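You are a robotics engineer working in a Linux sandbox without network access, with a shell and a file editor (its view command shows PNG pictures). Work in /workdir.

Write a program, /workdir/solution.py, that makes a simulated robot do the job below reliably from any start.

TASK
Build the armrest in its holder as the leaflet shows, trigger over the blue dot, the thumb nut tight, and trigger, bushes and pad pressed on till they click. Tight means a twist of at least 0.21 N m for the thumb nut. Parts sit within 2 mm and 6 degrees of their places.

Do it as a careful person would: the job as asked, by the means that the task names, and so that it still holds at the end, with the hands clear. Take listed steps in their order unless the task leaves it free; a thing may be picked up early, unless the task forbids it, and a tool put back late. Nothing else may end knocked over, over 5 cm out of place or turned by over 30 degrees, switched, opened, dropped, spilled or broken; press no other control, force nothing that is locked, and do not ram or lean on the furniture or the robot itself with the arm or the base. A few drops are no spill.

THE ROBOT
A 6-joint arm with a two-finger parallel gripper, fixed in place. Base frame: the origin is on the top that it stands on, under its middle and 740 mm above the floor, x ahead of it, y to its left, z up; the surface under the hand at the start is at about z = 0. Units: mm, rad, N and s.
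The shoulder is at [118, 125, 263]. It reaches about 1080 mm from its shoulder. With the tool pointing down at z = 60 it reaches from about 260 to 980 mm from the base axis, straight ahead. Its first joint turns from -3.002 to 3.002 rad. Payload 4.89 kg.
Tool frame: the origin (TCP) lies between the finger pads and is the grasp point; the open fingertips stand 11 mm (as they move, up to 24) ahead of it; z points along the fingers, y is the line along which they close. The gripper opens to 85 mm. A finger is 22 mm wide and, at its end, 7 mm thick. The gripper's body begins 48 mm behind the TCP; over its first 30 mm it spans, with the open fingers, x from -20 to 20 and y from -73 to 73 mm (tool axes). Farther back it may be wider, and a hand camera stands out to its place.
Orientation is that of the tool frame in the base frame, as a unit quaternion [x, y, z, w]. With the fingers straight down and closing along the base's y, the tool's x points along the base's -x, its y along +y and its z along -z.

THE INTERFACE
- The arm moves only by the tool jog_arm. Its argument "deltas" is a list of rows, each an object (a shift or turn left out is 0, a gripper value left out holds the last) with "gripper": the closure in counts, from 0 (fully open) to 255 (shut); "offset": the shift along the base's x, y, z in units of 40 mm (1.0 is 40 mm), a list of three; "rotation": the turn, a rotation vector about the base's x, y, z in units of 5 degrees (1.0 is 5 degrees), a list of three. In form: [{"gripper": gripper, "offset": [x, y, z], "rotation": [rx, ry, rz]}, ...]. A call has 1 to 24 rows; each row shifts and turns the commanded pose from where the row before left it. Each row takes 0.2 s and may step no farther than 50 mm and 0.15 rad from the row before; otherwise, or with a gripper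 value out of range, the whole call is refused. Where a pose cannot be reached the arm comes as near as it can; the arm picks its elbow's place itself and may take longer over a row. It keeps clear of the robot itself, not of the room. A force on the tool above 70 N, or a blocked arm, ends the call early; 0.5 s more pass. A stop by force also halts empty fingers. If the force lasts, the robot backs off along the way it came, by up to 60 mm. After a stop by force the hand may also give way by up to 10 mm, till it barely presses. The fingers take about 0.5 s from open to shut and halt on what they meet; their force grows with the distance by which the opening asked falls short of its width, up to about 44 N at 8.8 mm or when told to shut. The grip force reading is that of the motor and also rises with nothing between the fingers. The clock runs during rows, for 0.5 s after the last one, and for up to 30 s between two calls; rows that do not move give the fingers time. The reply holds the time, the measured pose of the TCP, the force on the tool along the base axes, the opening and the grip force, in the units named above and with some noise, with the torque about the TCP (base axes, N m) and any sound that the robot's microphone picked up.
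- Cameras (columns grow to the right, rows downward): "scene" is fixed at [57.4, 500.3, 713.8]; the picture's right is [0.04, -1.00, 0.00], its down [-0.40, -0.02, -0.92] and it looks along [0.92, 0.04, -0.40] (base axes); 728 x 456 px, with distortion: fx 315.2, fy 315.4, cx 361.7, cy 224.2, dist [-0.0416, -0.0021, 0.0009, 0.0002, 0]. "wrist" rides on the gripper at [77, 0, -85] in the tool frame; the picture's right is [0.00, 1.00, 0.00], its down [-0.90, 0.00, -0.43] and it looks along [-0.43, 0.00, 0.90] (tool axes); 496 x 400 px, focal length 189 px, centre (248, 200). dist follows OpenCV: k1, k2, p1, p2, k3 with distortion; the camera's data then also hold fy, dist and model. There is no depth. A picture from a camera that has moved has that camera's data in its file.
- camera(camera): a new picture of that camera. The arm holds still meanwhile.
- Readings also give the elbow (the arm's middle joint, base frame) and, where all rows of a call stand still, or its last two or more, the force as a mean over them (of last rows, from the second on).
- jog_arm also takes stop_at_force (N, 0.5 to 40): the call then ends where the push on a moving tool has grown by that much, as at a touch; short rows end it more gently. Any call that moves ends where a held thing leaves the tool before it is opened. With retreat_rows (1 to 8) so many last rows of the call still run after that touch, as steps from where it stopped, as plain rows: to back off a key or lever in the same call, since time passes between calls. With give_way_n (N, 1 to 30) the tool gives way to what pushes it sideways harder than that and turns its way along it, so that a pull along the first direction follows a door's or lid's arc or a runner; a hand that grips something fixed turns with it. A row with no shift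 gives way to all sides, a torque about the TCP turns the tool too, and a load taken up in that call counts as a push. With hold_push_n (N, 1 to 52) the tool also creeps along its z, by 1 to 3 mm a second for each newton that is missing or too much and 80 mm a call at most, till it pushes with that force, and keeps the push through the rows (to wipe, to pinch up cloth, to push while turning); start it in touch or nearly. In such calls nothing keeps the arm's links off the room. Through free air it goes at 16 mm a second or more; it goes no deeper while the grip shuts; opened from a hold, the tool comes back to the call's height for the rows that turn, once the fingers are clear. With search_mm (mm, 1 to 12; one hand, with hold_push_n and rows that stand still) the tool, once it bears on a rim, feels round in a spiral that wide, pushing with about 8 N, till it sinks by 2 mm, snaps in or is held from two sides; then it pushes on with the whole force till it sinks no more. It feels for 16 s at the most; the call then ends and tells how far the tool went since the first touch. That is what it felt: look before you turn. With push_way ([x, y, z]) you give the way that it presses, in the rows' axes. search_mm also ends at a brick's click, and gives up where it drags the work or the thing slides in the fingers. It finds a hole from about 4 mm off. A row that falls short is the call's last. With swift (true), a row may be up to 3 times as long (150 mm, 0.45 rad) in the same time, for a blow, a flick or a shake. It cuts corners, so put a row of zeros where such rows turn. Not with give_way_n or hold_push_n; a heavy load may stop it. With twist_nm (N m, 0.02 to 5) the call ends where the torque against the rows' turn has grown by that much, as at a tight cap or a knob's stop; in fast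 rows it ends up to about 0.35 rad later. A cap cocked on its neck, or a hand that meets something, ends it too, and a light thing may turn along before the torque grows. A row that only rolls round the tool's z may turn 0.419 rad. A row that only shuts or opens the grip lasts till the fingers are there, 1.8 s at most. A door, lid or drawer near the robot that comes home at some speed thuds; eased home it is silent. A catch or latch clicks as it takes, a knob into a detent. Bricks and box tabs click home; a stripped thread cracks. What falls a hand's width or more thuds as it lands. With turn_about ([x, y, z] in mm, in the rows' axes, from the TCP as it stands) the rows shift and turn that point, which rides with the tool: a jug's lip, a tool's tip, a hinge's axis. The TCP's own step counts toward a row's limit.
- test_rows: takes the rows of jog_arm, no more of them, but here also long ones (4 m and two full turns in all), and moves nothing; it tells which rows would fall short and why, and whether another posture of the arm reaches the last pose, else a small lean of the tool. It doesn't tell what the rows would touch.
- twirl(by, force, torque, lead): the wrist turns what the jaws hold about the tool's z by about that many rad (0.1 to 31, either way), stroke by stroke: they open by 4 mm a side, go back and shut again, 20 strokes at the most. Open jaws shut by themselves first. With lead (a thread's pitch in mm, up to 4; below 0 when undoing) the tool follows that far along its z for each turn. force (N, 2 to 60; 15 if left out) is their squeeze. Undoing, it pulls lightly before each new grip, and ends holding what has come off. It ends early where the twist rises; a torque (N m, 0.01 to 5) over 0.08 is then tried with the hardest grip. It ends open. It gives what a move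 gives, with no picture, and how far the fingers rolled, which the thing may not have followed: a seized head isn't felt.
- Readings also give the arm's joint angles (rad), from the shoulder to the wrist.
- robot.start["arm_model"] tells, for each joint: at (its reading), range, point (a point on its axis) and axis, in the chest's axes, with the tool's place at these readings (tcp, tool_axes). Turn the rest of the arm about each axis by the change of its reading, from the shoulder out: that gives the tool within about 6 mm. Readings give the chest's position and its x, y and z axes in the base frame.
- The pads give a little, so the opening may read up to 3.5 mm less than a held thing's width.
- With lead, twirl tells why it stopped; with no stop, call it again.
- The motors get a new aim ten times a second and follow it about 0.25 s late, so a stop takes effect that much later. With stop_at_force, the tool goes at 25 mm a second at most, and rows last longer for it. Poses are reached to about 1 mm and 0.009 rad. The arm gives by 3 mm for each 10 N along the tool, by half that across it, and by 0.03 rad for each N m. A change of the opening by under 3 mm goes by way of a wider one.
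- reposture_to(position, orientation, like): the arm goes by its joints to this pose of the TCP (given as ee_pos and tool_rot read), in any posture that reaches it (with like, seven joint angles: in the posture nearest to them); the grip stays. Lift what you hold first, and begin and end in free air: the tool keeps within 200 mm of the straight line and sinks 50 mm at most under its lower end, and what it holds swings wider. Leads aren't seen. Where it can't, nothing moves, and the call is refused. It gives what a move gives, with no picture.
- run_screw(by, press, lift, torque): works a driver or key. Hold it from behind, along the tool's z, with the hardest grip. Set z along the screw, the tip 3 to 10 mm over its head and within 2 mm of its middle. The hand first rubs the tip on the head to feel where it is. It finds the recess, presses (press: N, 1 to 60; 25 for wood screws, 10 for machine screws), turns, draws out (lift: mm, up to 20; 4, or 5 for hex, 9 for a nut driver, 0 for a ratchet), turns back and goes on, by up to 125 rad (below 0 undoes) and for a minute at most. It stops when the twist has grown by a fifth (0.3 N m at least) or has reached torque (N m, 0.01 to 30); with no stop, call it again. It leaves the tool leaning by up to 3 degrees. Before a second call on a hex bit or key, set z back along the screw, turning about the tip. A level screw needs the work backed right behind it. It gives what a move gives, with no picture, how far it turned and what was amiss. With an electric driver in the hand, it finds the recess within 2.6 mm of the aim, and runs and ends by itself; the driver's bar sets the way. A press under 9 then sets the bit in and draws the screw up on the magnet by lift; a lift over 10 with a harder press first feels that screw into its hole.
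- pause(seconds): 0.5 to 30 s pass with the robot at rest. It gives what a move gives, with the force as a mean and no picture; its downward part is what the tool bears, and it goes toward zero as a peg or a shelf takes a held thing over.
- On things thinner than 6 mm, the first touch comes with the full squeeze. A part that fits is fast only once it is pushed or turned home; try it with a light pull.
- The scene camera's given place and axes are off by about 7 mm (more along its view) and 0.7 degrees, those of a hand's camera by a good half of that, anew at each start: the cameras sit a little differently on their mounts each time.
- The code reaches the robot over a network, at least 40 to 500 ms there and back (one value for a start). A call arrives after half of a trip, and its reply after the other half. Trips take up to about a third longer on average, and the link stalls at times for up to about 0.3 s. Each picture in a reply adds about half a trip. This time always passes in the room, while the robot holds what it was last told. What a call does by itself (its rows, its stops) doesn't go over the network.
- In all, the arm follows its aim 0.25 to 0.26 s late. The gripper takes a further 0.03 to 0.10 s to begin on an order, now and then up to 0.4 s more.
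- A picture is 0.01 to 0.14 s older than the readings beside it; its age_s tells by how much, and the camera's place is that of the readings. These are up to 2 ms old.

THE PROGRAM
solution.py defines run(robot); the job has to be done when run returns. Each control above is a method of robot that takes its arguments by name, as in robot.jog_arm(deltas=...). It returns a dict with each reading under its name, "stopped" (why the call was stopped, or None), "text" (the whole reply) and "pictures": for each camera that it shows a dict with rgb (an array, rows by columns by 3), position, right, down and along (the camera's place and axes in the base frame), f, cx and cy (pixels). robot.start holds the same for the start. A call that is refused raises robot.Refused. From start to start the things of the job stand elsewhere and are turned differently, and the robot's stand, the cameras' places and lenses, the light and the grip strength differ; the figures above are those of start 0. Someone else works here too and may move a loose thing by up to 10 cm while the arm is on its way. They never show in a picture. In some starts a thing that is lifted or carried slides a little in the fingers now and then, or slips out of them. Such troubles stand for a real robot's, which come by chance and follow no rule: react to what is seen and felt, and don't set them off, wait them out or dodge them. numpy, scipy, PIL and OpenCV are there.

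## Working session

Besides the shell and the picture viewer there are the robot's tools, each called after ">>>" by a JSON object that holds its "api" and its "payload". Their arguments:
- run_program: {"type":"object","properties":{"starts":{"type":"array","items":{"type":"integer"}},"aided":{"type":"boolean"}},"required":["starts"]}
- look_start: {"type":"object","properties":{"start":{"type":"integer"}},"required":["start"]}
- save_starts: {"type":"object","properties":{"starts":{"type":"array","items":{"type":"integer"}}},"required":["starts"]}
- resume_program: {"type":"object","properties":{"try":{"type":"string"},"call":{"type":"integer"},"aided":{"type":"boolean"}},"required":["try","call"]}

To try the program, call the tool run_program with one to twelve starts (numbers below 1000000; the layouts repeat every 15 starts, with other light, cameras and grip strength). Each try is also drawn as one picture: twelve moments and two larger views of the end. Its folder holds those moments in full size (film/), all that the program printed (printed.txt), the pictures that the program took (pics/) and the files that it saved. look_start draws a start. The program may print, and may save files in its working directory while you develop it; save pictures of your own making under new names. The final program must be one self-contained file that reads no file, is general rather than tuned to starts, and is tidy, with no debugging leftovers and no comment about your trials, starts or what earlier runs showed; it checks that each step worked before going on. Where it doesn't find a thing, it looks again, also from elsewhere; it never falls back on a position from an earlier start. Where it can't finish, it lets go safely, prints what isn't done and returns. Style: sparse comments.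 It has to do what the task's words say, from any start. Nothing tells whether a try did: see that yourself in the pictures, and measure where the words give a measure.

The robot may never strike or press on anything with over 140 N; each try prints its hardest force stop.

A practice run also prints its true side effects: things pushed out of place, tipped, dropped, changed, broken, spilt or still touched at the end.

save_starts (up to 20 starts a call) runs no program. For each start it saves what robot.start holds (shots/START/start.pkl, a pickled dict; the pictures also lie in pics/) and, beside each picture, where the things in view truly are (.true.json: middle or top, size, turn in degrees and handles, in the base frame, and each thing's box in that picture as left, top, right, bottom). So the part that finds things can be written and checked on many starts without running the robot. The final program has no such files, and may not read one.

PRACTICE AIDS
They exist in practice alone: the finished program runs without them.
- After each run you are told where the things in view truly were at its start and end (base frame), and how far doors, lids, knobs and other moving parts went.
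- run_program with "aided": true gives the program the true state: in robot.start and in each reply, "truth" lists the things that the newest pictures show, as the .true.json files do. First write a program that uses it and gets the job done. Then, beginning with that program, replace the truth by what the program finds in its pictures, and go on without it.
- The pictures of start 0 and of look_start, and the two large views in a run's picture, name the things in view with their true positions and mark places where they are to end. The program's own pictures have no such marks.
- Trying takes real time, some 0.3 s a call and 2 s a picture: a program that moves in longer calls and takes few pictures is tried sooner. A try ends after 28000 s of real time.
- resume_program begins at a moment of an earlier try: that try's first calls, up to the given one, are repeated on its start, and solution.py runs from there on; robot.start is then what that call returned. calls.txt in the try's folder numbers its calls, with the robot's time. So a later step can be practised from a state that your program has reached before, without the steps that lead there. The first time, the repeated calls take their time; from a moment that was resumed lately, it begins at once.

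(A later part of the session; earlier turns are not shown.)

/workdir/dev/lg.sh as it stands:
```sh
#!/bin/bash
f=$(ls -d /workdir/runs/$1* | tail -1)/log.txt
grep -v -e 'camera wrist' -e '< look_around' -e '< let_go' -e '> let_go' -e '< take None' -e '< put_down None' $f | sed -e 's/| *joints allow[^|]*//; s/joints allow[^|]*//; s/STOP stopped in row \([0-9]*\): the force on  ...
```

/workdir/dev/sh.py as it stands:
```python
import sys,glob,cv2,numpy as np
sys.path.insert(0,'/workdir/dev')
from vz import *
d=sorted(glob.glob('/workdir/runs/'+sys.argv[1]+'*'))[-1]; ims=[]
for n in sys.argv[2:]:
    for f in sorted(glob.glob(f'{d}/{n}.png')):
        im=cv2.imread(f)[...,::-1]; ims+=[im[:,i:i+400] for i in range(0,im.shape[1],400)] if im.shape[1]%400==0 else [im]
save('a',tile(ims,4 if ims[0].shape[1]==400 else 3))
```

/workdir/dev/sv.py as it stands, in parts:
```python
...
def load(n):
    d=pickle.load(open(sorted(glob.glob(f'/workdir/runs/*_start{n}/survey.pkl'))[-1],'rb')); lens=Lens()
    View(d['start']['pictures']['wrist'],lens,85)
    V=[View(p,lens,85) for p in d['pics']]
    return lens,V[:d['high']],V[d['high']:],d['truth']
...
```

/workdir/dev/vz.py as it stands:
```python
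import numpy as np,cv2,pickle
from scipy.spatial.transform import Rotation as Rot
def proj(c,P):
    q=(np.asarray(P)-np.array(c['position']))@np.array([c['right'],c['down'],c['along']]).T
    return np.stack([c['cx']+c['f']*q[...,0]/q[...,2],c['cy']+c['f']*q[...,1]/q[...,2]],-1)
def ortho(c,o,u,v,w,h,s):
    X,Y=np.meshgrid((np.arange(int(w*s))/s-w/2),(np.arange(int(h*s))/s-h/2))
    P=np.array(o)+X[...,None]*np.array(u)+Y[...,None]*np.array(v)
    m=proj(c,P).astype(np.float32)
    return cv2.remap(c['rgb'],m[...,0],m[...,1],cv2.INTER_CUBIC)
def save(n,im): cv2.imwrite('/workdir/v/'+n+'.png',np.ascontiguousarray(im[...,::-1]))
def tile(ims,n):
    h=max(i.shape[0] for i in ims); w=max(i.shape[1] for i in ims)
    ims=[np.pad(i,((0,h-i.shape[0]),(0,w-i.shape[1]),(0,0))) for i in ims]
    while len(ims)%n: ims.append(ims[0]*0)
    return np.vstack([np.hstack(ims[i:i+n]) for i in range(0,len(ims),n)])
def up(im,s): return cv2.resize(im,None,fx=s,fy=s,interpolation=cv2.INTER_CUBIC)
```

View /workdir/runs/025_start38/film.png

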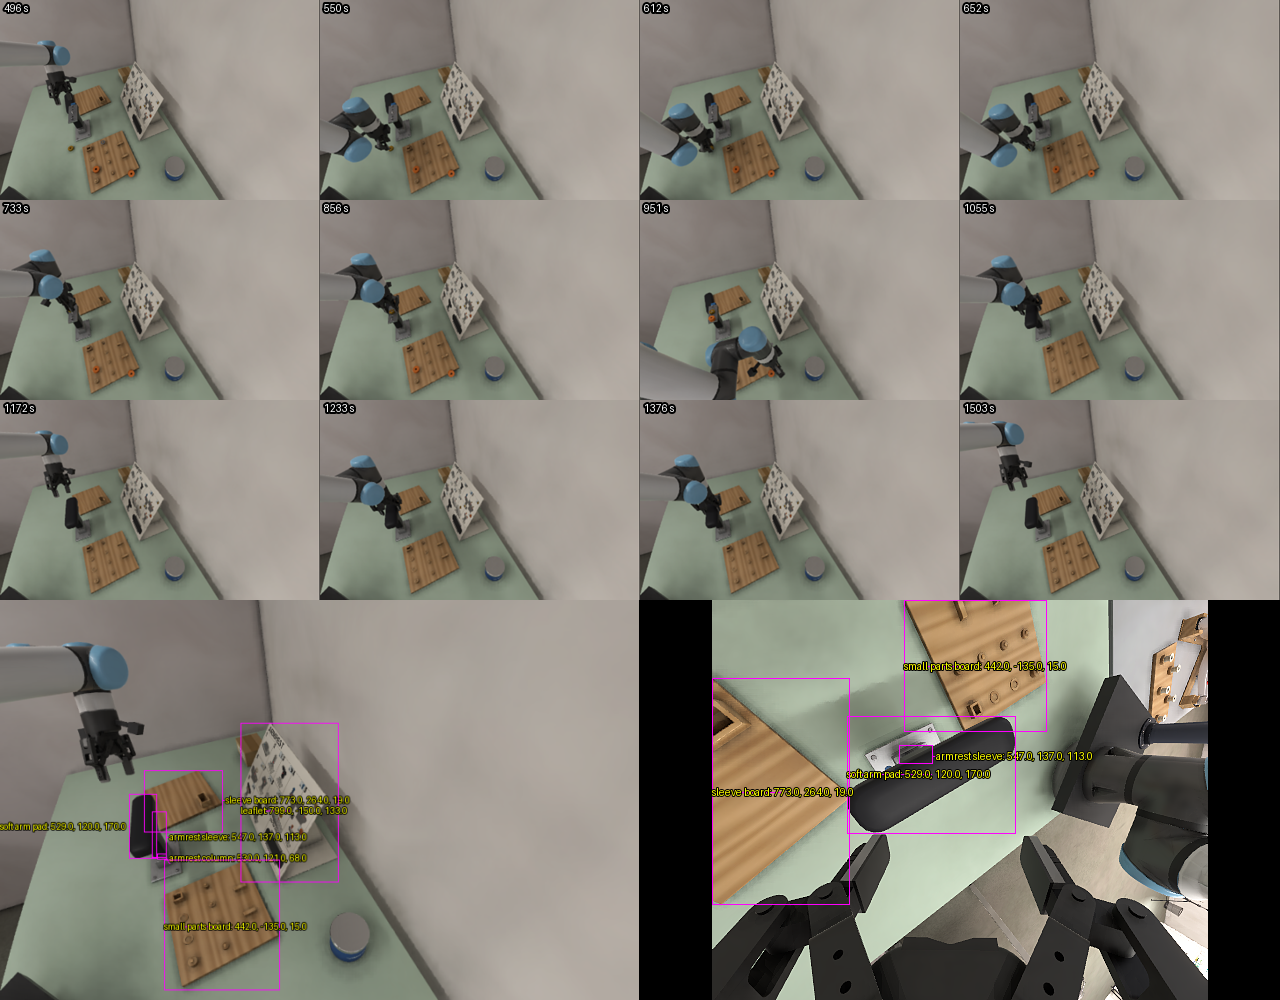

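```bash
cd /workdir && dev/lg.sh 025_start38 420 | grep -v plan_aside | sed -n '150,400p' | awk '/> insert seat\(thumb nut/{f=1} f' | grep -v '< height' | cut -c1-420 | head -130
```

```text
> insert seat(thumb nut,0)
! insert SETBACK there is no clear way for the arm
! try_step SETBACK there is no clear way for the arm
> recover 
> put_down [461.74,397.49,0.3] yaw40.0
#382 15r d=[57.8,306.7,1] g255 -> t695.9 p[462.6,397.3,51.2] F[0,0.6,-1.6] w28.0 gf44.9 
< check_load View held [-0.7,0.02,25.5] up[-0.8,0]- yaw180.0 nominal [0,0,26] up[0,0]- yaw180.0 support 0.62
#384 2r d=[-1.3,-1,-13.3] g255 -> t697.3 p[461,396,39.4] F[0.2,-1,-0.9] w28.0 gf44.6 
#385 5r d=[0,0,-15] g255 {'saf': 4} -> t699.2 p[460.8,396.3,25.3] F[-0.1,-0.5,0.9] w28.0 gf44.5 STOPF5| 
#386 1r d=[0,0,0] g117 -> t700.2 p[460.7,396.3,25.3] F[0,0.5,0.1] w45.9 
#387 3r d=[-0.5,-0.3,35] g117 -> t701.5 p[460.1,396.4,61] F[0.9,0.8,-0.5] w45.9 
< recover None cpu3
> try_step seat(thumb nut,0)
> study <thumb nut [461.32,397.43,-0.33] up[-0.2,0.1]+ yaw40.2>
#388 1r d=[0,0,0] g0 -> t702.8 p[460.1,396.3,60.9] F[-0.5,0.1,-0.2] w85.3 
#389 2r d=[30.1,17.1,-15] g0 -> t704.0 p[489.2,413.2,44.8] F[-0.2,1.1,-0.2] w85.3 
#391 20r d=[-44,-44.8,1.1] g0 -> t708.9 p[446.8,368.2,46.7] F[-0.3,-0.2,0.1] w85.3 
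< recognise True <thumb nut [460.73,397.22,-0.2] yaw41.5> support 0.78 cpu1
< study [2] cpu1
< plan_build Plan(c0.0 w28 pt[0,0,6] tcp[0,0,26] lean0/1 open46.0/46.0 goal[530.62,120.72,163.47] up[0.4,-0.3]+ yaw0.0) 
> take <thumb nut [460.73,397.22,-0.2] yaw41.5> Plan(c0.0 w28 pt[0,0,6] tcp[0,0,26] lean0/1 open46.0/46.0 goal[530.62,120.72,163.47] up[0.4,-0.3]+ yaw0.0) [2]
#393 20r d=[14.3,28.5,14.2] g0 -> t714.9 p[460.5,397.1,60.9] F[0.6,-0.1,-0.1] w85.3 
#394 1r d=[0,0,0] g117 -> t716.1 p[461,396.2,61.2] F[0.1,-0.3,-1] w46.3 
#396 2r d=[0.1,0.6,-5.2] g117 -> t717.5 p[460.9,397.4,56.1] F[0.1,0.7,0.7] w46.3 
#397 6r d=[0.2,-0.6,-28.1] g117 {'saf': 6} -> t719.3 p[462.3,397,27.5] F[0.3,0.8,-0.1] w46.3 
#398 2r d=[-1.2,-0.2,-1.5] g117 -> t720.4 p[460.9,397.1,26.6] F[-0.1,-0.6,0.5] w46.3 
#399 1r d=[0.1,-0.2,-0.3] g117 -> t721.3 p[460,396.7,26.4] F[0.8,0.7,0.2] w46.3 
#400 1r d=[0.4,0,-0.2] g117 -> t722.1 p[460.2,396.4,26.4] F[1.2,0.2,-0.5] w46.3 
#401 1r d=[0,0,0] g255 -> t723.2 p[460.2,396.4,26.5] F[0.5,0.5,0.6] w27.3 gf44.5 
#402 2r d=[0,0,0] g255 -> t724.3 p[460.2,396.4,26.5] F[0.1,-0.2,0] w27.3 gf45.2 
#403 4r d=[0,0,25] g255 {'saf': 20} -> t725.9 p[460,396,50.8] F[-0.4,0,-0.9] w27.3 gf44.2 
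> insert seat(thumb nut,0)
#404 14r d=[70.2,-275.9,169.6] g255 -> t729.5 p[530.7,120.2,221.3] F[-0.3,-0.5,-0.5] w27.3 gf44.5 
< check_load View held [-1.15,0,26.37] up[0.4,0]- yaw-180.0 nominal [0,0,26] up[0,0]- yaw180.0 support 0.64
< follow None <sleeve [529.61,120.76,56.86] up[0.5,-0.2]+ yaw44.8>
#406 3r d=[-0.5,-0.3,-16.9] g255 -> t731.1 p[530.4,119.9,203] F[0.5,0.3,-0.6] w27.3 gf45.0 
< check_load View held [-1.25,0,26.36] up[0.6,0]- yaw-180.0 nominal [0,0,26] up[0,0]- yaw180.0 support 0.69
< follow None <sleeve [529.41,120.67,56.86] up[0.6,-0.2]+ yaw44.7>
#408 2r d=[-0.3,-0.2,-2.6] g255 -> t732.5 p[529.7,119.6,200.1] F[0.2,1.1,-0.4] w27.3 gf44.5 
#409 1r d=[0.2,0.1,0.1] g255 -> t733.4 p[530.6,120,200.1] F[0,-0.7,-0.6] w27.3 gf45.3 
#410 1r d=[-0.2,-0.1,0.1] g255 -> t734.2 p[529.9,119.8,200.3] F[-0.4,-0.3,-0.5] w27.3 gf44.9 
> feel_in seat(thumb nut,0) -0.00
#411 4r d=[0,0,-12.2] g255 {'saf': 4} -> t735.9 p[530.2,120.2,191.3] F[-0.3,0,0.3] w27.3 gf44.3 STOPF4| 
< feel_in True 
< insert None 
> tighten seat(thumb nut,0)
#412 twirl {'by': 18,'force': 15,'torque': 0.3,'lead': 1.25} -> t796.0 p[532.7,121.1,189] F[-0.2,0.4,-0.1] w42.1 | fingers rolled: 17.994 | strokes: 7
#413 twirl {'by': 18,'force': 15,'torque': 0.3,'lead': 1.25} -> t856.2 p[531.4,120,186.4] F[0.8,-0.9,-0.2] w40.7 | fingers rolled: 16.057 | strokes: 6
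#414 twirl {'by': 18,'force': 15,'torque': 0.3,'lead': 1.25} -> t888.9 p[531,120.8,185.3] F[-0.5,0.4,0.2] w40.7 STOP the twist at the wrist rose to the torque asked for | fingers rolled: 4.084 | strokes: 4 | stopped: the twist at the wrist rose to the torque asked for
#415 3r d=[0,0,35] g133 -> t890.1 p[530.3,121.9,220.7] F[0.1,-0.1,0.1] w40.7 
< tighten the twist at the wrist rose to the torque asked for 
> sits <thumb nut [530.41,120.31,157.35] up[0.6,-0.2]+ yaw44.7> seat(thumb nut,0)
#416 1r d=[0,0,0] g0 -> t891.4 p[530.4,121.9,220.5] F[0.4,0.5,0.9] w85.3 
#417 2r d=[24.9,12,-8.1] g0 -> t892.8 p[555.1,132.3,212.7] F[0.3,0.8,0.9] w85.3 
#419 15r d=[15.7,-34.3,-15.9] g0 -> t896.7 p[571.9,98.5,197] F[1.1,-0.2,0.3] w85.3 
< follow None <sleeve [530.28,120.49,56.86] up[0.5,-0.1]+ yaw45.9>
< sits True <thumb nut [530.11,120.81,156.83] up[0.6,-0.9]+ yaw45.0> [0.77,[-1.06,0.49,-0.52],0.76]
< try_step True cpu2
#421 1r d=[0,0,0] g0 -> t898.0 p[571.9,98.5,197.1] F[-1.1,0.2,0.1] w85.3 
==== checkpoint pad bush after call 421 cpu 45
> try_step seat(pad bush,-50.0)
> study <pad bush [363.06,-119.3,14.98] up[0.5,-9.7]+ yaw39.2>
#422 18r d=[-236.5,-235.9,-133.1] g0 -> t902.6 p[334.2,-135.8,64.7] F[0.4,-0.3,-0.3] w85.3 
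#424 20r d=[61.7,14.7,-0.7] g0 -> t907.5 p[396.5,-122.4,63.3] F[0.1,-0.9,-0.2] w85.3 
< recognise True <pad bush [362.64,-119.12,14.41] up[0.3,-9.1]+ yaw42.0> support 0.82 cpu1
< study [2] cpu1
< plan_build Plan(c0.4 w30 pt[0,0,8] tcp[0,0,27.3] lean9/1 open48.0/48.0 goal[495.98,85.1,155.65] up[0.8,-0.3]+ yaw0.6) 
> take <pad bush [362.64,-119.12,14.41] up[0.3,-9.1]+ yaw42.0> Plan(c0.4 w30 pt[0,0,8] tcp[0,0,27.3] lean9/1 open48.0/48.0 goal[495.98,85.1,155.65] up[0.8,-0.3]+ yaw0.6) [2]
#426 7r d=[-33.2,-7.1,12.8] g0 -> t910.5 p[363.1,-130.1,75.4] F[0,-0.5,-0.3] w85.3 
#427 1r d=[0,0,0] g111 -> t911.8 p[362.9,-129.5,75.5] F[-0.1,-0.5,0.1] w48.5 
#429 2r d=[0.5,0.7,-4.3] g111 -> t913.1 p[363.5,-128.9,70.7] F[-0.9,0.6,-0.2] w48.5 
#430 6r d=[-0.3,4.5,-27.2] g111 {'saf': 6} -> t915.0 p[362.5,-125.4,44.4] F[0.6,-0.1,0.8] w48.5 
#431 2r d=[0.7,1.3,-2.8] g111 -> t916.0 p[363.7,-123.7,42.6] F[0.1,0.7,1.4] w48.5 
#432 1r d=[-0.3,-0.2,-0.5] g111 -> t916.9 p[363.6,-123.6,41.4] F[-0.3,-0.5,0.4] w48.5 
#433 1r d=[-0.1,-0.2,0.1] g111 -> t917.8 p[363.6,-123.6,41.4] F[-0.4,-0.4,-0.2] w48.5 
#434 1r d=[0,0,0] g255 -> t919.4 p[363.6,-123.7,41.3] F[0.4,-0.6,0.8] w29.3 gf44.3 
#435 2r d=[0,0,0] g255 -> t920.4 p[363.6,-123.7,41.3] F[0,1.1,-0.3] w29.3 gf44.4 
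#436 4r d=[0,0,25] g255 {'saf': 20} -> t922.1 p[363.5,-123.9,65.4] F[0.9,-1,-0.5] w29.3 gf44.8 
> insert seat(pad bush,-50.0)
#437 12r d=[133.2,208.4,153.5] g255 -> t925.3 p[496.2,85.6,220.6] F[-0.6,-0.8,-0.5] w29.3 gf44.2 
< check_load View held [0.05,0.01,27.19] up[0.4,0]- yaw180.0 nominal [0,0,27.34] up[0,0]- yaw180.0 support 0.77
< follow None <swivel plate [529.24,121.02,148.32] up[0.9,-0.4]+ yaw45.7>
#439 3r d=[-0.7,-1.1,-17.7] g255 -> t927.0 p[495.7,83.8,202.2] F[-0.1,-0.6,0.9] w29.3 gf44.2 
< check_load View held [0,0.02,27.21] up[0.7,0]- yaw180.0 nominal [0,0,27.34] up[0,0]- yaw180.0 support 0.77
< follow None <swivel plate [529.06,121.17,148.33] up[1,-0.5]+ yaw45.7>
#441 2r d=[-0.3,0.8,-3.2] g255 -> t928.4 p[495.2,84.3,199.4] F[0.5,0.4,-0.2] w29.3 gf44.9 
#442 1r d=[0.1,0.2,-0.2] g255 -> t929.3 p[496.5,84.9,198.2] F[-0.6,-0.4,-0.6] w29.3 gf44.2 
#443 1r d=[-0.4,-0.1,0.3] g255 -> t930.1 p[495.3,84.8,199.1] F[-0.6,-0.2,0.2] w29.3 gf44.3 
> feel_in seat(pad bush,-50.0) -0.00
#444 5r d=[0,0,-18.1] g255 {'saf': 4} -> t932.1 p[495.7,84.7,182.2] F[0.5,-0.6,0.4] w29.3 gf44.1 STOPF5| heard: snap
< feel_in True 
< insert None 
> press_home seat(pad bush,-50.0) 1
< press_home None 
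#445 1r d=[0,0,0] g111 -> t933.2 p[495.6,85,182] F[0.2,-0.5,-0.5] w47.7 
#446 3r d=[1.1,-0.3,35] g111 -> t934.5 p[496.5,85.2,217.9] F[0.7,-0.2,0.3] w47.7 
> sits <pad bush [494.65,85.18,154.86] up[0.8,0]+ yaw0.3> seat(pad bush,-50.0)
#447 1r d=[0,0,0] g0 -> t935.7 p[496.5,85.3,217.7] F[-0.3,0,-0.4] w85.1 
#448 2r d=[26.1,-0.5,-4.1] g0 -> t936.9 p[522.6,83.1,213.7] F[0.2,0.8,0.7] w85.1 
#450 14r d=[-3.7,-37,-15.7] g0 -> t940.7 p[519,46.5,197.8] F[-0.2,-0.1,-0.7] w85.1 
< follow None <swivel plate [529.5,120.97,148.05] up[0.8,-0.6]+ yaw44.8>
< sits True <pad bush [493.79,85.64,154.76] up[-0.5,-0.1]+ yaw47.2> [0.81,[-0.5,0.03,-0.44],1.36]
< try_step True cpu2
#452 1r d=[0,0,0] g0 -> t941.9 p[519,46.5,198] F[0.5,-0.9,0.6] w85.1 
==== checkpoint pad bush after call 452 cpu 47
> try_step seat(pad bush,50.0)
> study <pad bush [407.97,-286.16,21.66] up[23,27.2]- yaw67.6>
#453 14r d=[-139.9,-329.3,-141.6] g0 -> t945.9 p[380.1,-283.5,56] F[-0.8,0.5,-0.4] w85.1 
#455 20r d=[59.6,-15.5,0.4] g0 -> t950.9 p[439.5,-297.8,56.8] F[0.6,-0.7,0.9] w85.1 
< recognise True <pad bush [407.65,-286.03,21.79] up[23.6,26.7]- yaw67.0> support 0.83 cpu1
< study [2] cpu1
< plan_build Plan(c1.7 w30 pt[0,0,8] tcp[-5,0,26.7] lean24/14 open48.0/48.0 goal[565.09,156.12,154.89] up[0.8,-0.6]+ yaw-0.2) 
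> take <pad bush [407.65,-286.03,21.79] up[23.6,26.7]- yaw67.0> Plan(c1.7 w30 pt[0,0,8] tcp[-5,0,26.7] lean24/14 open48.0/48.0 goal[565.09,156.12,154.89] up[0.8,-0.6]+ yaw-0.2) [2]
#457 13r d=[-45.4,1,8.4] g0 -> t955.2 p[393,-297.1,64.6] F[-0.2,1.4,-0.5] w85.1 
#458 1r d=[0,0,0] g111 -> t956.2 p[393.2,-297.4,65.1] F[0,-0.1,-0.3] w47.9 
#460 2r d=[2.5,1.9,-4.5] g111 -> t957.6 p[396.2,-295.2,61] F[0.3,-0.4,0.5] w47.9 
#461 6r d=[8.4,6.9,-25.9] g111 {'saf': 6} -> t959.5 p[404.3,-286.7,34.8] F[0.2,-0.6,-0.1] w47.9 
#462 2r d=[0.9,-1.1,-1.6] g111 -> t960.5 p[404.7,-289,33.9] F[-0.3,0.6,0.3] w47.9 
#463 1r d=[0.3,0.6,-0.3] g111 -> t961.4 p[405.9,-288.4,33.6] F[0.3,-0.2,0.6] w47.9 
#464 1r d=[-0.2,0.2,-0.1] g111 -> t962.2 p[405.8,-288.4,32.7] F[-0.1,-1,-0.5] w47.9 
#465 1r d=[0,0,0] g255 -> t963.5 p[405.8,-288.4,32.7] F[0.1,-0.5,0.2] w30.2 gf44.9 
#466 2r d=[0,0,0] g255 -> t964.6 p[405.8,-288.4,32.7] F[0.4,0.4,1] w30.2 gf44.0 
#467 4r d=[0,0,25] g255 {'saf': 20} -> t966.2 p[405.7,-287.1,57.6] F[-0.2,-0.3,0] w30.2 gf44.5 
> insert seat(pad bush,50.0)
#468 24r d=[155.7,442.5,159.8] g255 -> t971.9 p[560.9,152.8,216.8] F[0.1,0.2,-0.5] w30.2 gf44.5 
< check_load View held [2.6,0.02,26.58] up[-15.4,0]- yaw-180.0 nominal [2.07,0,27.07] up[-14.8,0]- yaw180.0 support 0.68
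< follow None <swivel plate [529.43,120.98,148.17] up[0.8,-0.7]+ yaw45.0>
#470 3r d=[0.1,2.6,-15.2] g255 -> t973.5 p[561.1,157,202.8] F[0.5,-0.7,-0.1] w30.2 gf45.0 
< check_load View held [2.61,0.03,26.64] up[-15.3,0]- yaw-180.0 nominal [2.07,0,27.07] up[-14.8,0]- yaw180.0 support 0.69
< follow None <swivel plate [529.37,120.69,148.2] up[0.9,-0.7]+ yaw44.9>
```

```bash
cd /workdir && dev/lg.sh 025_start38 420 | grep -v plan_aside | awk '/^#470/{f=1} f' | cut -c1-300 | head -110
```

```text
#470 3r d=[0.1,2.6,-15.2] g255 -> t973.5 p[561.1,157,202.8] F[0.5,-0.7,-0.1] w30.2 gf45.0 
< check_load View held [2.61,0.03,26.64] up[-15.3,0]- yaw-180.0 nominal [2.07,0,27.07] up[-14.8,0]- yaw180.0 support 0.69
< follow None <swivel plate [529.37,120.69,148.2] up[0.9,-0.7]+ yaw44.9>
#472 2r d=[-0.1,-1.9,-5.1] g255 -> t974.9 p[560.7,155.2,197.6] F[0.1,0.5,-1] w30.2 gf44.6 
#473 1r d=[0.2,-0.1,0] g255 -> t975.8 p[560.7,155.2,197.7] F[0.6,-0.2,0.2] w30.2 gf44.9 
#474 1r d=[0.1,0,0] g255 -> t976.6 p[560.7,155.2,197.7] F[-0.9,-1.2,-0.4] w30.2 gf45.2 
> feel_in seat(pad bush,50.0) -0.00
< height 16.00 
#475 5r d=[0,0,-18] g255 {'saf': 4} -> t978.7 p[562.1,154.5,181.3] F[0.5,0.9,-0.8] w30.2 gf44.4 STOPF5| heard: snap
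< height -0.36 
< height -0.36 
< feel_in True 
< insert None 
> press_home seat(pad bush,50.0) 2
< press_home None 
#476 1r d=[0,0,0] g111 -> t979.7 p[561.1,155.1,181.1] F[0.5,0.8,0.3] w47.7 
#477 3r d=[-8.9,-0.6,33.8] g111 -> t981.0 p[551.7,154.8,215.6] F[-0.1,0.8,0.3] w47.7 
> sits <pad bush [566.16,155.03,154.76] up[0.4,-0.2]+ yaw-0.2> seat(pad bush,50.0)
#478 1r d=[0,0,0] g0 -> t982.5 p[551.7,154.8,215.4] F[0.4,0.2,-0.5] w85.1 
#479 1r d=[41.4,0.5,-2.3] g0 -> t983.5 p[592.9,156.2,211.1] F[-0.5,0.8,1.1] w85.1 
#481 12r d=[-3.4,-39.6,-13.6] g0 -> t986.9 p[590,115.3,199.4] F[0.6,1.3,-0.6] w85.1 
< follow None <swivel plate [529.36,120.55,148.18] up[1.1,-0.8]+ yaw44.9>
< sits True <pad bush [564.65,155.93,154.83] up[-0.2,0]+ yaw45.3> [0.79,[-0.46,0.32,-0.15],1.51]
< try_step True cpu2
#483 1r d=[0,0,0] g0 -> t988.1 p[590,115.4,199.2] F[-0.3,-0.1,0.1] w85.1 
==== checkpoint arm pad after call 483 cpu 49
> try_step seat(arm pad,0)
> study <arm pad [681.21,366.57,15.27] up[-5,-6.5]+ yaw-141.7>
#484 10r d=[90.3,243.1,-78.7] g0 -> t991.0 p[679.9,358.2,120] F[-0.1,0.4,0] w85.1 
#486 9r d=[-2.2,-44.9,-15.1] g0 -> t993.8 p[679.2,313.7,105.4] F[-0.3,0.6,-1] w85.1 
< recognise True <arm pad [675.02,364.31,5.77] up[-11.5,7.5]+ yaw51.4> support 0.58
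< study [2] cpu1
< plan_build Plan(c0.8 w56 pt[0,0,14] tcp[0,0,24.6] lean14/1 open74.0/74.0 goal[529.59,120.38,160.18] up[1.1,-0.8]+ yaw44.9) 
> take <arm pad [675.02,364.31,5.77] up[-11.5,7.5]+ yaw51.4> Plan(c0.8 w56 pt[0,0,14] tcp[0,0,24.6] lean14/1 open74.0/74.0 goal[529.59,120.38,160.18] up[1.1,-0.8]+ yaw44.9) [2]
#488 24r d=[-15.1,52.7,-4.3] g0 -> t1000.3 p[663.6,367.2,100.8] F[-0.5,-0.2,-0.3] w85.1 
#489 4r d=[-0.6,5.2,-37.3] g0 -> t1001.7 p[662.5,371.1,63.9] F[0.2,0.2,0.5] w85.1 
#490 1r d=[0,0,0] g33 -> t1002.8 p[662.4,371,64] F[-0.2,-0.5,0.8] w74.3 
#492 2r d=[2.2,0.1,-5.1] g33 -> t1004.1 p[664.5,370.9,58.7] F[-0.3,0,-0.6] w74.3 
#493 6r d=[5.7,-3.5,-27] g33 {'saf': 6} -> t1006.0 p[670.3,368.6,31.7] F[0.2,0.2,-0.9] w74.3 
#494 2r d=[0.3,-1.5,-1.9] g33 -> t1007.1 p[670.8,366.6,30.1] F[-1,0.5,0.5] w74.3 
#495 1r d=[-0.1,0.3,-0.2] g33 -> t1007.9 p[670.8,366.6,30.2] F[-0.7,0.2,0.7] w74.3 
#496 1r d=[-0.1,0.2,-0.2] g33 -> t1008.8 p[670.8,366.6,30.1] F[0,-0.8,0.1] w74.3 
#497 1r d=[0,0,0] g255 -> t1010.4 p[670.8,366.8,30.3] F[0.8,0.8,4.5] w56.7 gf44.7 
#498 2r d=[0,0,0] g255 -> t1011.4 p[670.8,366.9,30.3] F[1,1.1,2.1] w56.7 gf44.9 
#499 4r d=[0,0,25] g255 {'saf': 20} -> t1013.1 p[670.5,367.3,54.7] F[0,0.3,-2.5] w56.7 gf44.9 
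> insert seat(arm pad,0)
#500 13r d=[-140.3,-247.9,166.4] g255 -> t1016.5 p[529.2,118,220.6] F[-1.2,1.4,-2.4] w56.7 gf44.3 
< check_load View held [-0.13,0.07,21] up[-0.4,0]- yaw179.6 nominal [0,0,24.6] up[0,0]- yaw180.0 support 0.45
< follow None <swivel plate [529.36,120.55,148.18] up[1.1,-0.8]+ yaw44.9>
#502 3r d=[1,1.4,-19.3] g255 -> t1018.1 p[530.8,119.8,201.5] F[-0.4,-1.2,-1.5] w56.7 gf45.0 
< check_load View held [-0.11,0.08,21] up[-0.5,0]- yaw179.6 nominal [0,0,24.6] up[0,0]- yaw180.0 support 0.46
< follow None <swivel plate [529.36,120.55,148.18] up[1.1,-0.8]+ yaw44.9>
#504 2r d=[-0.6,-0.4,-4.2] g255 -> t1019.5 p[530.9,119.7,197.2] F[-0.1,0.6,-1.8] w56.7 gf44.4 
#505 1r d=[-0.4,-0.2,0.1] g255 -> t1020.4 p[529.7,119.4,197.6] F[0.1,-0.2,-1.4] w56.7 gf44.6 
#506 1r d=[0.2,0,-0.1] g255 -> t1021.3 p[529.7,119.4,197.6] F[-1.2,-0.4,-0.7] w56.7 gf45.1 
> feel_in seat(arm pad,0) -0.00
< height 16.29 
#507 5r d=[0,0,-18.3] g255 {'saf': 4} -> t1022.9 p[529.9,120.5,179.5] F[-0.1,-1.2,-0.2] w56.7 gf44.3 
< height -1.81 
< height -1.81 
< feel_in True 
< insert None 
> press_home seat(arm pad,0) 3
#508 5r d=[0,0,0] g255 {'hold_push_n': 25,'push_way': [0,0,-1]} -> t1024.6 p[531.3,119.5,178.1] F[-2.3,-4.4,25.2] w56.2 gf44.6 | heard: snap
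< press_home None 
#509 3r d=[-0.2,-0.5,6.4] g255 -> t1025.9 p[531,119.3,178.2] F[1.5,-2.6,6.6] w56.2 gf44.9 
#510 3r d=[0.3,-0.5,2.4] g255 -> t1027.1 p[531.1,119.1,178.2] F[3.2,-2.5,3.7] w56.2 gf44.4 
#511 3r d=[0.4,-0.4,0.9] g255 -> t1028.4 p[531.5,119,178.3] F[2.1,-2.6,0.9] w56.2 gf44.8 
#512 1r d=[0,0,0] g33 -> t1030.3 p[531.4,119,178.2] F[0,1.2,-0.1] w74.4 
#513 3r d=[-0.1,-0.2,35] g33 -> t1031.6 p[531.3,118,213.7] F[-0.6,0.5,0] w74.4 
> sits <arm pad [531.21,119.75,157.16] up[0.2,-0.1]+ yaw44.6> seat(arm pad,0)
#514 1r d=[0,0,0] g0 -> t1032.6 p[531.3,118,213.5] F[0.2,0.4,-1.1] w85.4 
#515 3r d=[0,2.4,60.8] g0 -> t1034.1 p[530.9,120,273.6] F[0.2,-0.4,0.1] w85.4 
#517 13r d=[27.3,45.3,-14.9] g0 -> t1037.6 p[558.1,166.2,260.1] F[-0.2,0.1,0.5] w85.4 
< follow None <swivel plate [529.36,120.55,148.18] up[1.1,-0.8]+ yaw44.9>
< sits False <arm pad [529.29,121.23,153.19] up[1.5,-1.2]+ yaw44.4> [0.58,[-0.19,0.75,-6.99],0.75]
< try_step False cpu2
> try_step seat(arm pad,0)
> study <arm pad [529.29,121.23,153.19] up[1.5,-1.2]+ yaw44.4>
#519 5r d=[-31.1,-40.5,-1.6] g0 -> t1039.8 p[527.9,126.2,257.3] F[-0.5,0.6,-0.3] w85.4 
#521 9r d=[-25.7,37.3,-14.4] g0 -> t1042.5 p[501.9,163.1,243.5] F[-1,-0.7,-0.2] w85.4 
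< recognise True <arm pad [529.28,120.92,152.75] yaw-135.8> support 0.57 cpu1
< study [2] cpu1
< plan_build Plan(c0.3 w56 pt[0,0,14] tcp[0,0,24.6] lean0/1 open74.0/74.0 goal[529.59,120.38,160.18] up[1.1,-0.8]+ yaw44.9) 
> take <arm pad [529.28,120.92,152.75] yaw-135.8> Plan(c0.3 w56 pt[0,0,14] tcp[0,0,24.6] lean0/1 open74.0/74.0 goal[529.59,120.38,160.18] up[1.1,-0.8]+ yaw44.9) [2]
#523 17r d=[27.7,-42.6,-31] g0 -> t1047.5 p[527.8,120.8,212.6] F[0.2,-0.4,0.2] w85.4 
#524 1r d=[0,0,0] g33 -> t1048.5 p[528,120.3,212.3] F[-0.4,0.6,-0.1] w74.5 
#526 2r d=[1.7,0.2,-4.9] g33 -> t1049.9 p[530.3,121.1,208] F[1.4,-0.6,0.1] w74.5 
#527 6r d=[-0.6,-0.6,-28.6] g33 {'saf': 6} -> t1051.7 p[530,119.6,178.9] F[-0.2,-1.1,0.2] w74.5 
#528 2r d=[-0.3,0.9,-1.5] g33 -> t1052.8 p[529.6,121,177.2] F[0.1,0.1,0.5] w74.5 
#529 1r d=[0,-0.3,0.1] g33 -> t1053.7 p[529.6,120.9,177.2] F[-0.2,0.3,0.3] w74.5 
#530 1r d=[0,-0.1,0.1] g33 -> t1054.5 p[529.9,119.8,177] F[0.7,0.2,0.3] w74.5 
#531 1r d=[0,0,0] g255 -> t1056.1 p[529.8,120,177.4] F[-1.1,-0.1,0.2] w55.7 gf44.9 
#532 2r d=[0,0,0] g255 -> t1057.2 p[529.8,120,177.4] F[-0.2,0.2,-0.2] w55.7 gf44.8 
#533 4r d=[0,0,25] g255 {'saf': 20} -> t1058.8 p[529.3,120.5,200.9] F[1.2,0.2,-6.4] w55.7 gf45.4 
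> insert seat(arm pad,0)
#534 1r d=[0.9,-1.2,19.6] g255 -> t1059.7 p[531,118.8,221.3] F[0.7,-1,-5.1] w55.7 gf45.0 
< check_load View held [-0.34,0,24.44] up[0.6,0]- yaw179.9 nominal [0,0,24.6] up[0,0]- yaw180.0 support 0.38
< follow None <swivel plate [529.36,120.55,148.18] up[1.1,-0.8]+ yaw44.9>
#536 3r d=[-0.7,0.7,-16.6] g255 -> t1061.4 p[530.9,119.2,206.6] F[2.6,-2.7,-2] w55.7 gf44.7 
< check_load View held [-0.26,-0.01,24.64] up[0.5,0]- yaw179.9 nominal [0,0,24.6] up[0,0]- yaw180.0 support 0.40
< follow None <swivel plate [529.36,120.55,148.18] up[1.1,-0.8]+ yaw44.9>
#538 2r d=[-0.5,0.4,-5.6] g255 -> t1062.8 p[531.1,119.4,202.6] F[3.4,-3.4,0.3] w55.7 gf44.6 
#539 1r d=[-0.4,0.1,-0.8] g255 -> t1063.7 p[531.1,119.2,202.2] F[5.3,-3.2,0.7] w55.7 gf44.9 
#540 1r d=[-0.3,0.1,-0.4] g255 -> t1064.6 p[531,119.6,202.2] F[5.3,-4.6,0.5] w55.7 gf45.1 
> feel_in seat(arm pad,0) -0.00
< height 17.24 
#541 5r d=[0,0,-19.2] g255 {'saf': 4} -> t1066.2 p[530.8,119.7,182.8] F[5.3,-4.5,0.7] w55.7 gf44.6 
< height -2.16 
< height -2.16 
```

```bash
cd /workdir && python3 - <<'E'
import json,glob
for n in (0,1,2,5,8):
    for f in glob.glob(f'shots/{n}/pics/*scene.true.json'):
        d=json.load(open(f))
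        d=d if isinstance(d,list) else d.get('things',d)
        for t in d:
            if 'pad' in t['name'] and 'bush' not in t['name']: print(n,t)
E
```

```text
0 {'name': 'soft arm pad', 'centre': [909.0, 195.0, 24.0], 'size': [220.0, 56.0, 29.0], 'yaw': -75.0, 'tilt': 10, 'foot_top_z': [-1.0, 49.0], 'box': [432, 296, 496, 324]}
1 {'name': 'soft arm pad', 'centre': [1080.0, -23.0, 27.0], 'size': [220.0, 56.0, 29.0], 'yaw': -61.0, 'tilt': 0, 'foot_top_z': [12.0, 41.0], 'box': [363, 202, 401, 230]}
2 {'name': 'soft arm pad', 'centre': [1077.0, 294.0, 23.0], 'size': [220.0, 56.0, 29.0], 'yaw': -41.0, 'tilt': 6, 'foot_top_z': [-1.0, 47.0]}
5 {'name': 'soft arm pad', 'centre': [270.0, -184.0, 27.0], 'size': [220.0, 56.0, 29.0], 'yaw': 103.0, 'tilt': 0, 'foot_top_z': [12.0, 41.0], 'box': [303, 114, 356, 183]}
8 {'name': 'soft arm pad', 'centre': [672.0, 366.0, 21.0], 'size': [220.0, 56.0, 29.0], 'yaw': 51.0, 'tilt': 11, 'foot_top_z': [0.0, 43.0], 'box': [293, 159, 312, 201]}
```

```bash
cd /workdir && python3 dev/sh.py 025_start38 'o50*' 'o51*' 'o52*'
```

```text
(no output)
```

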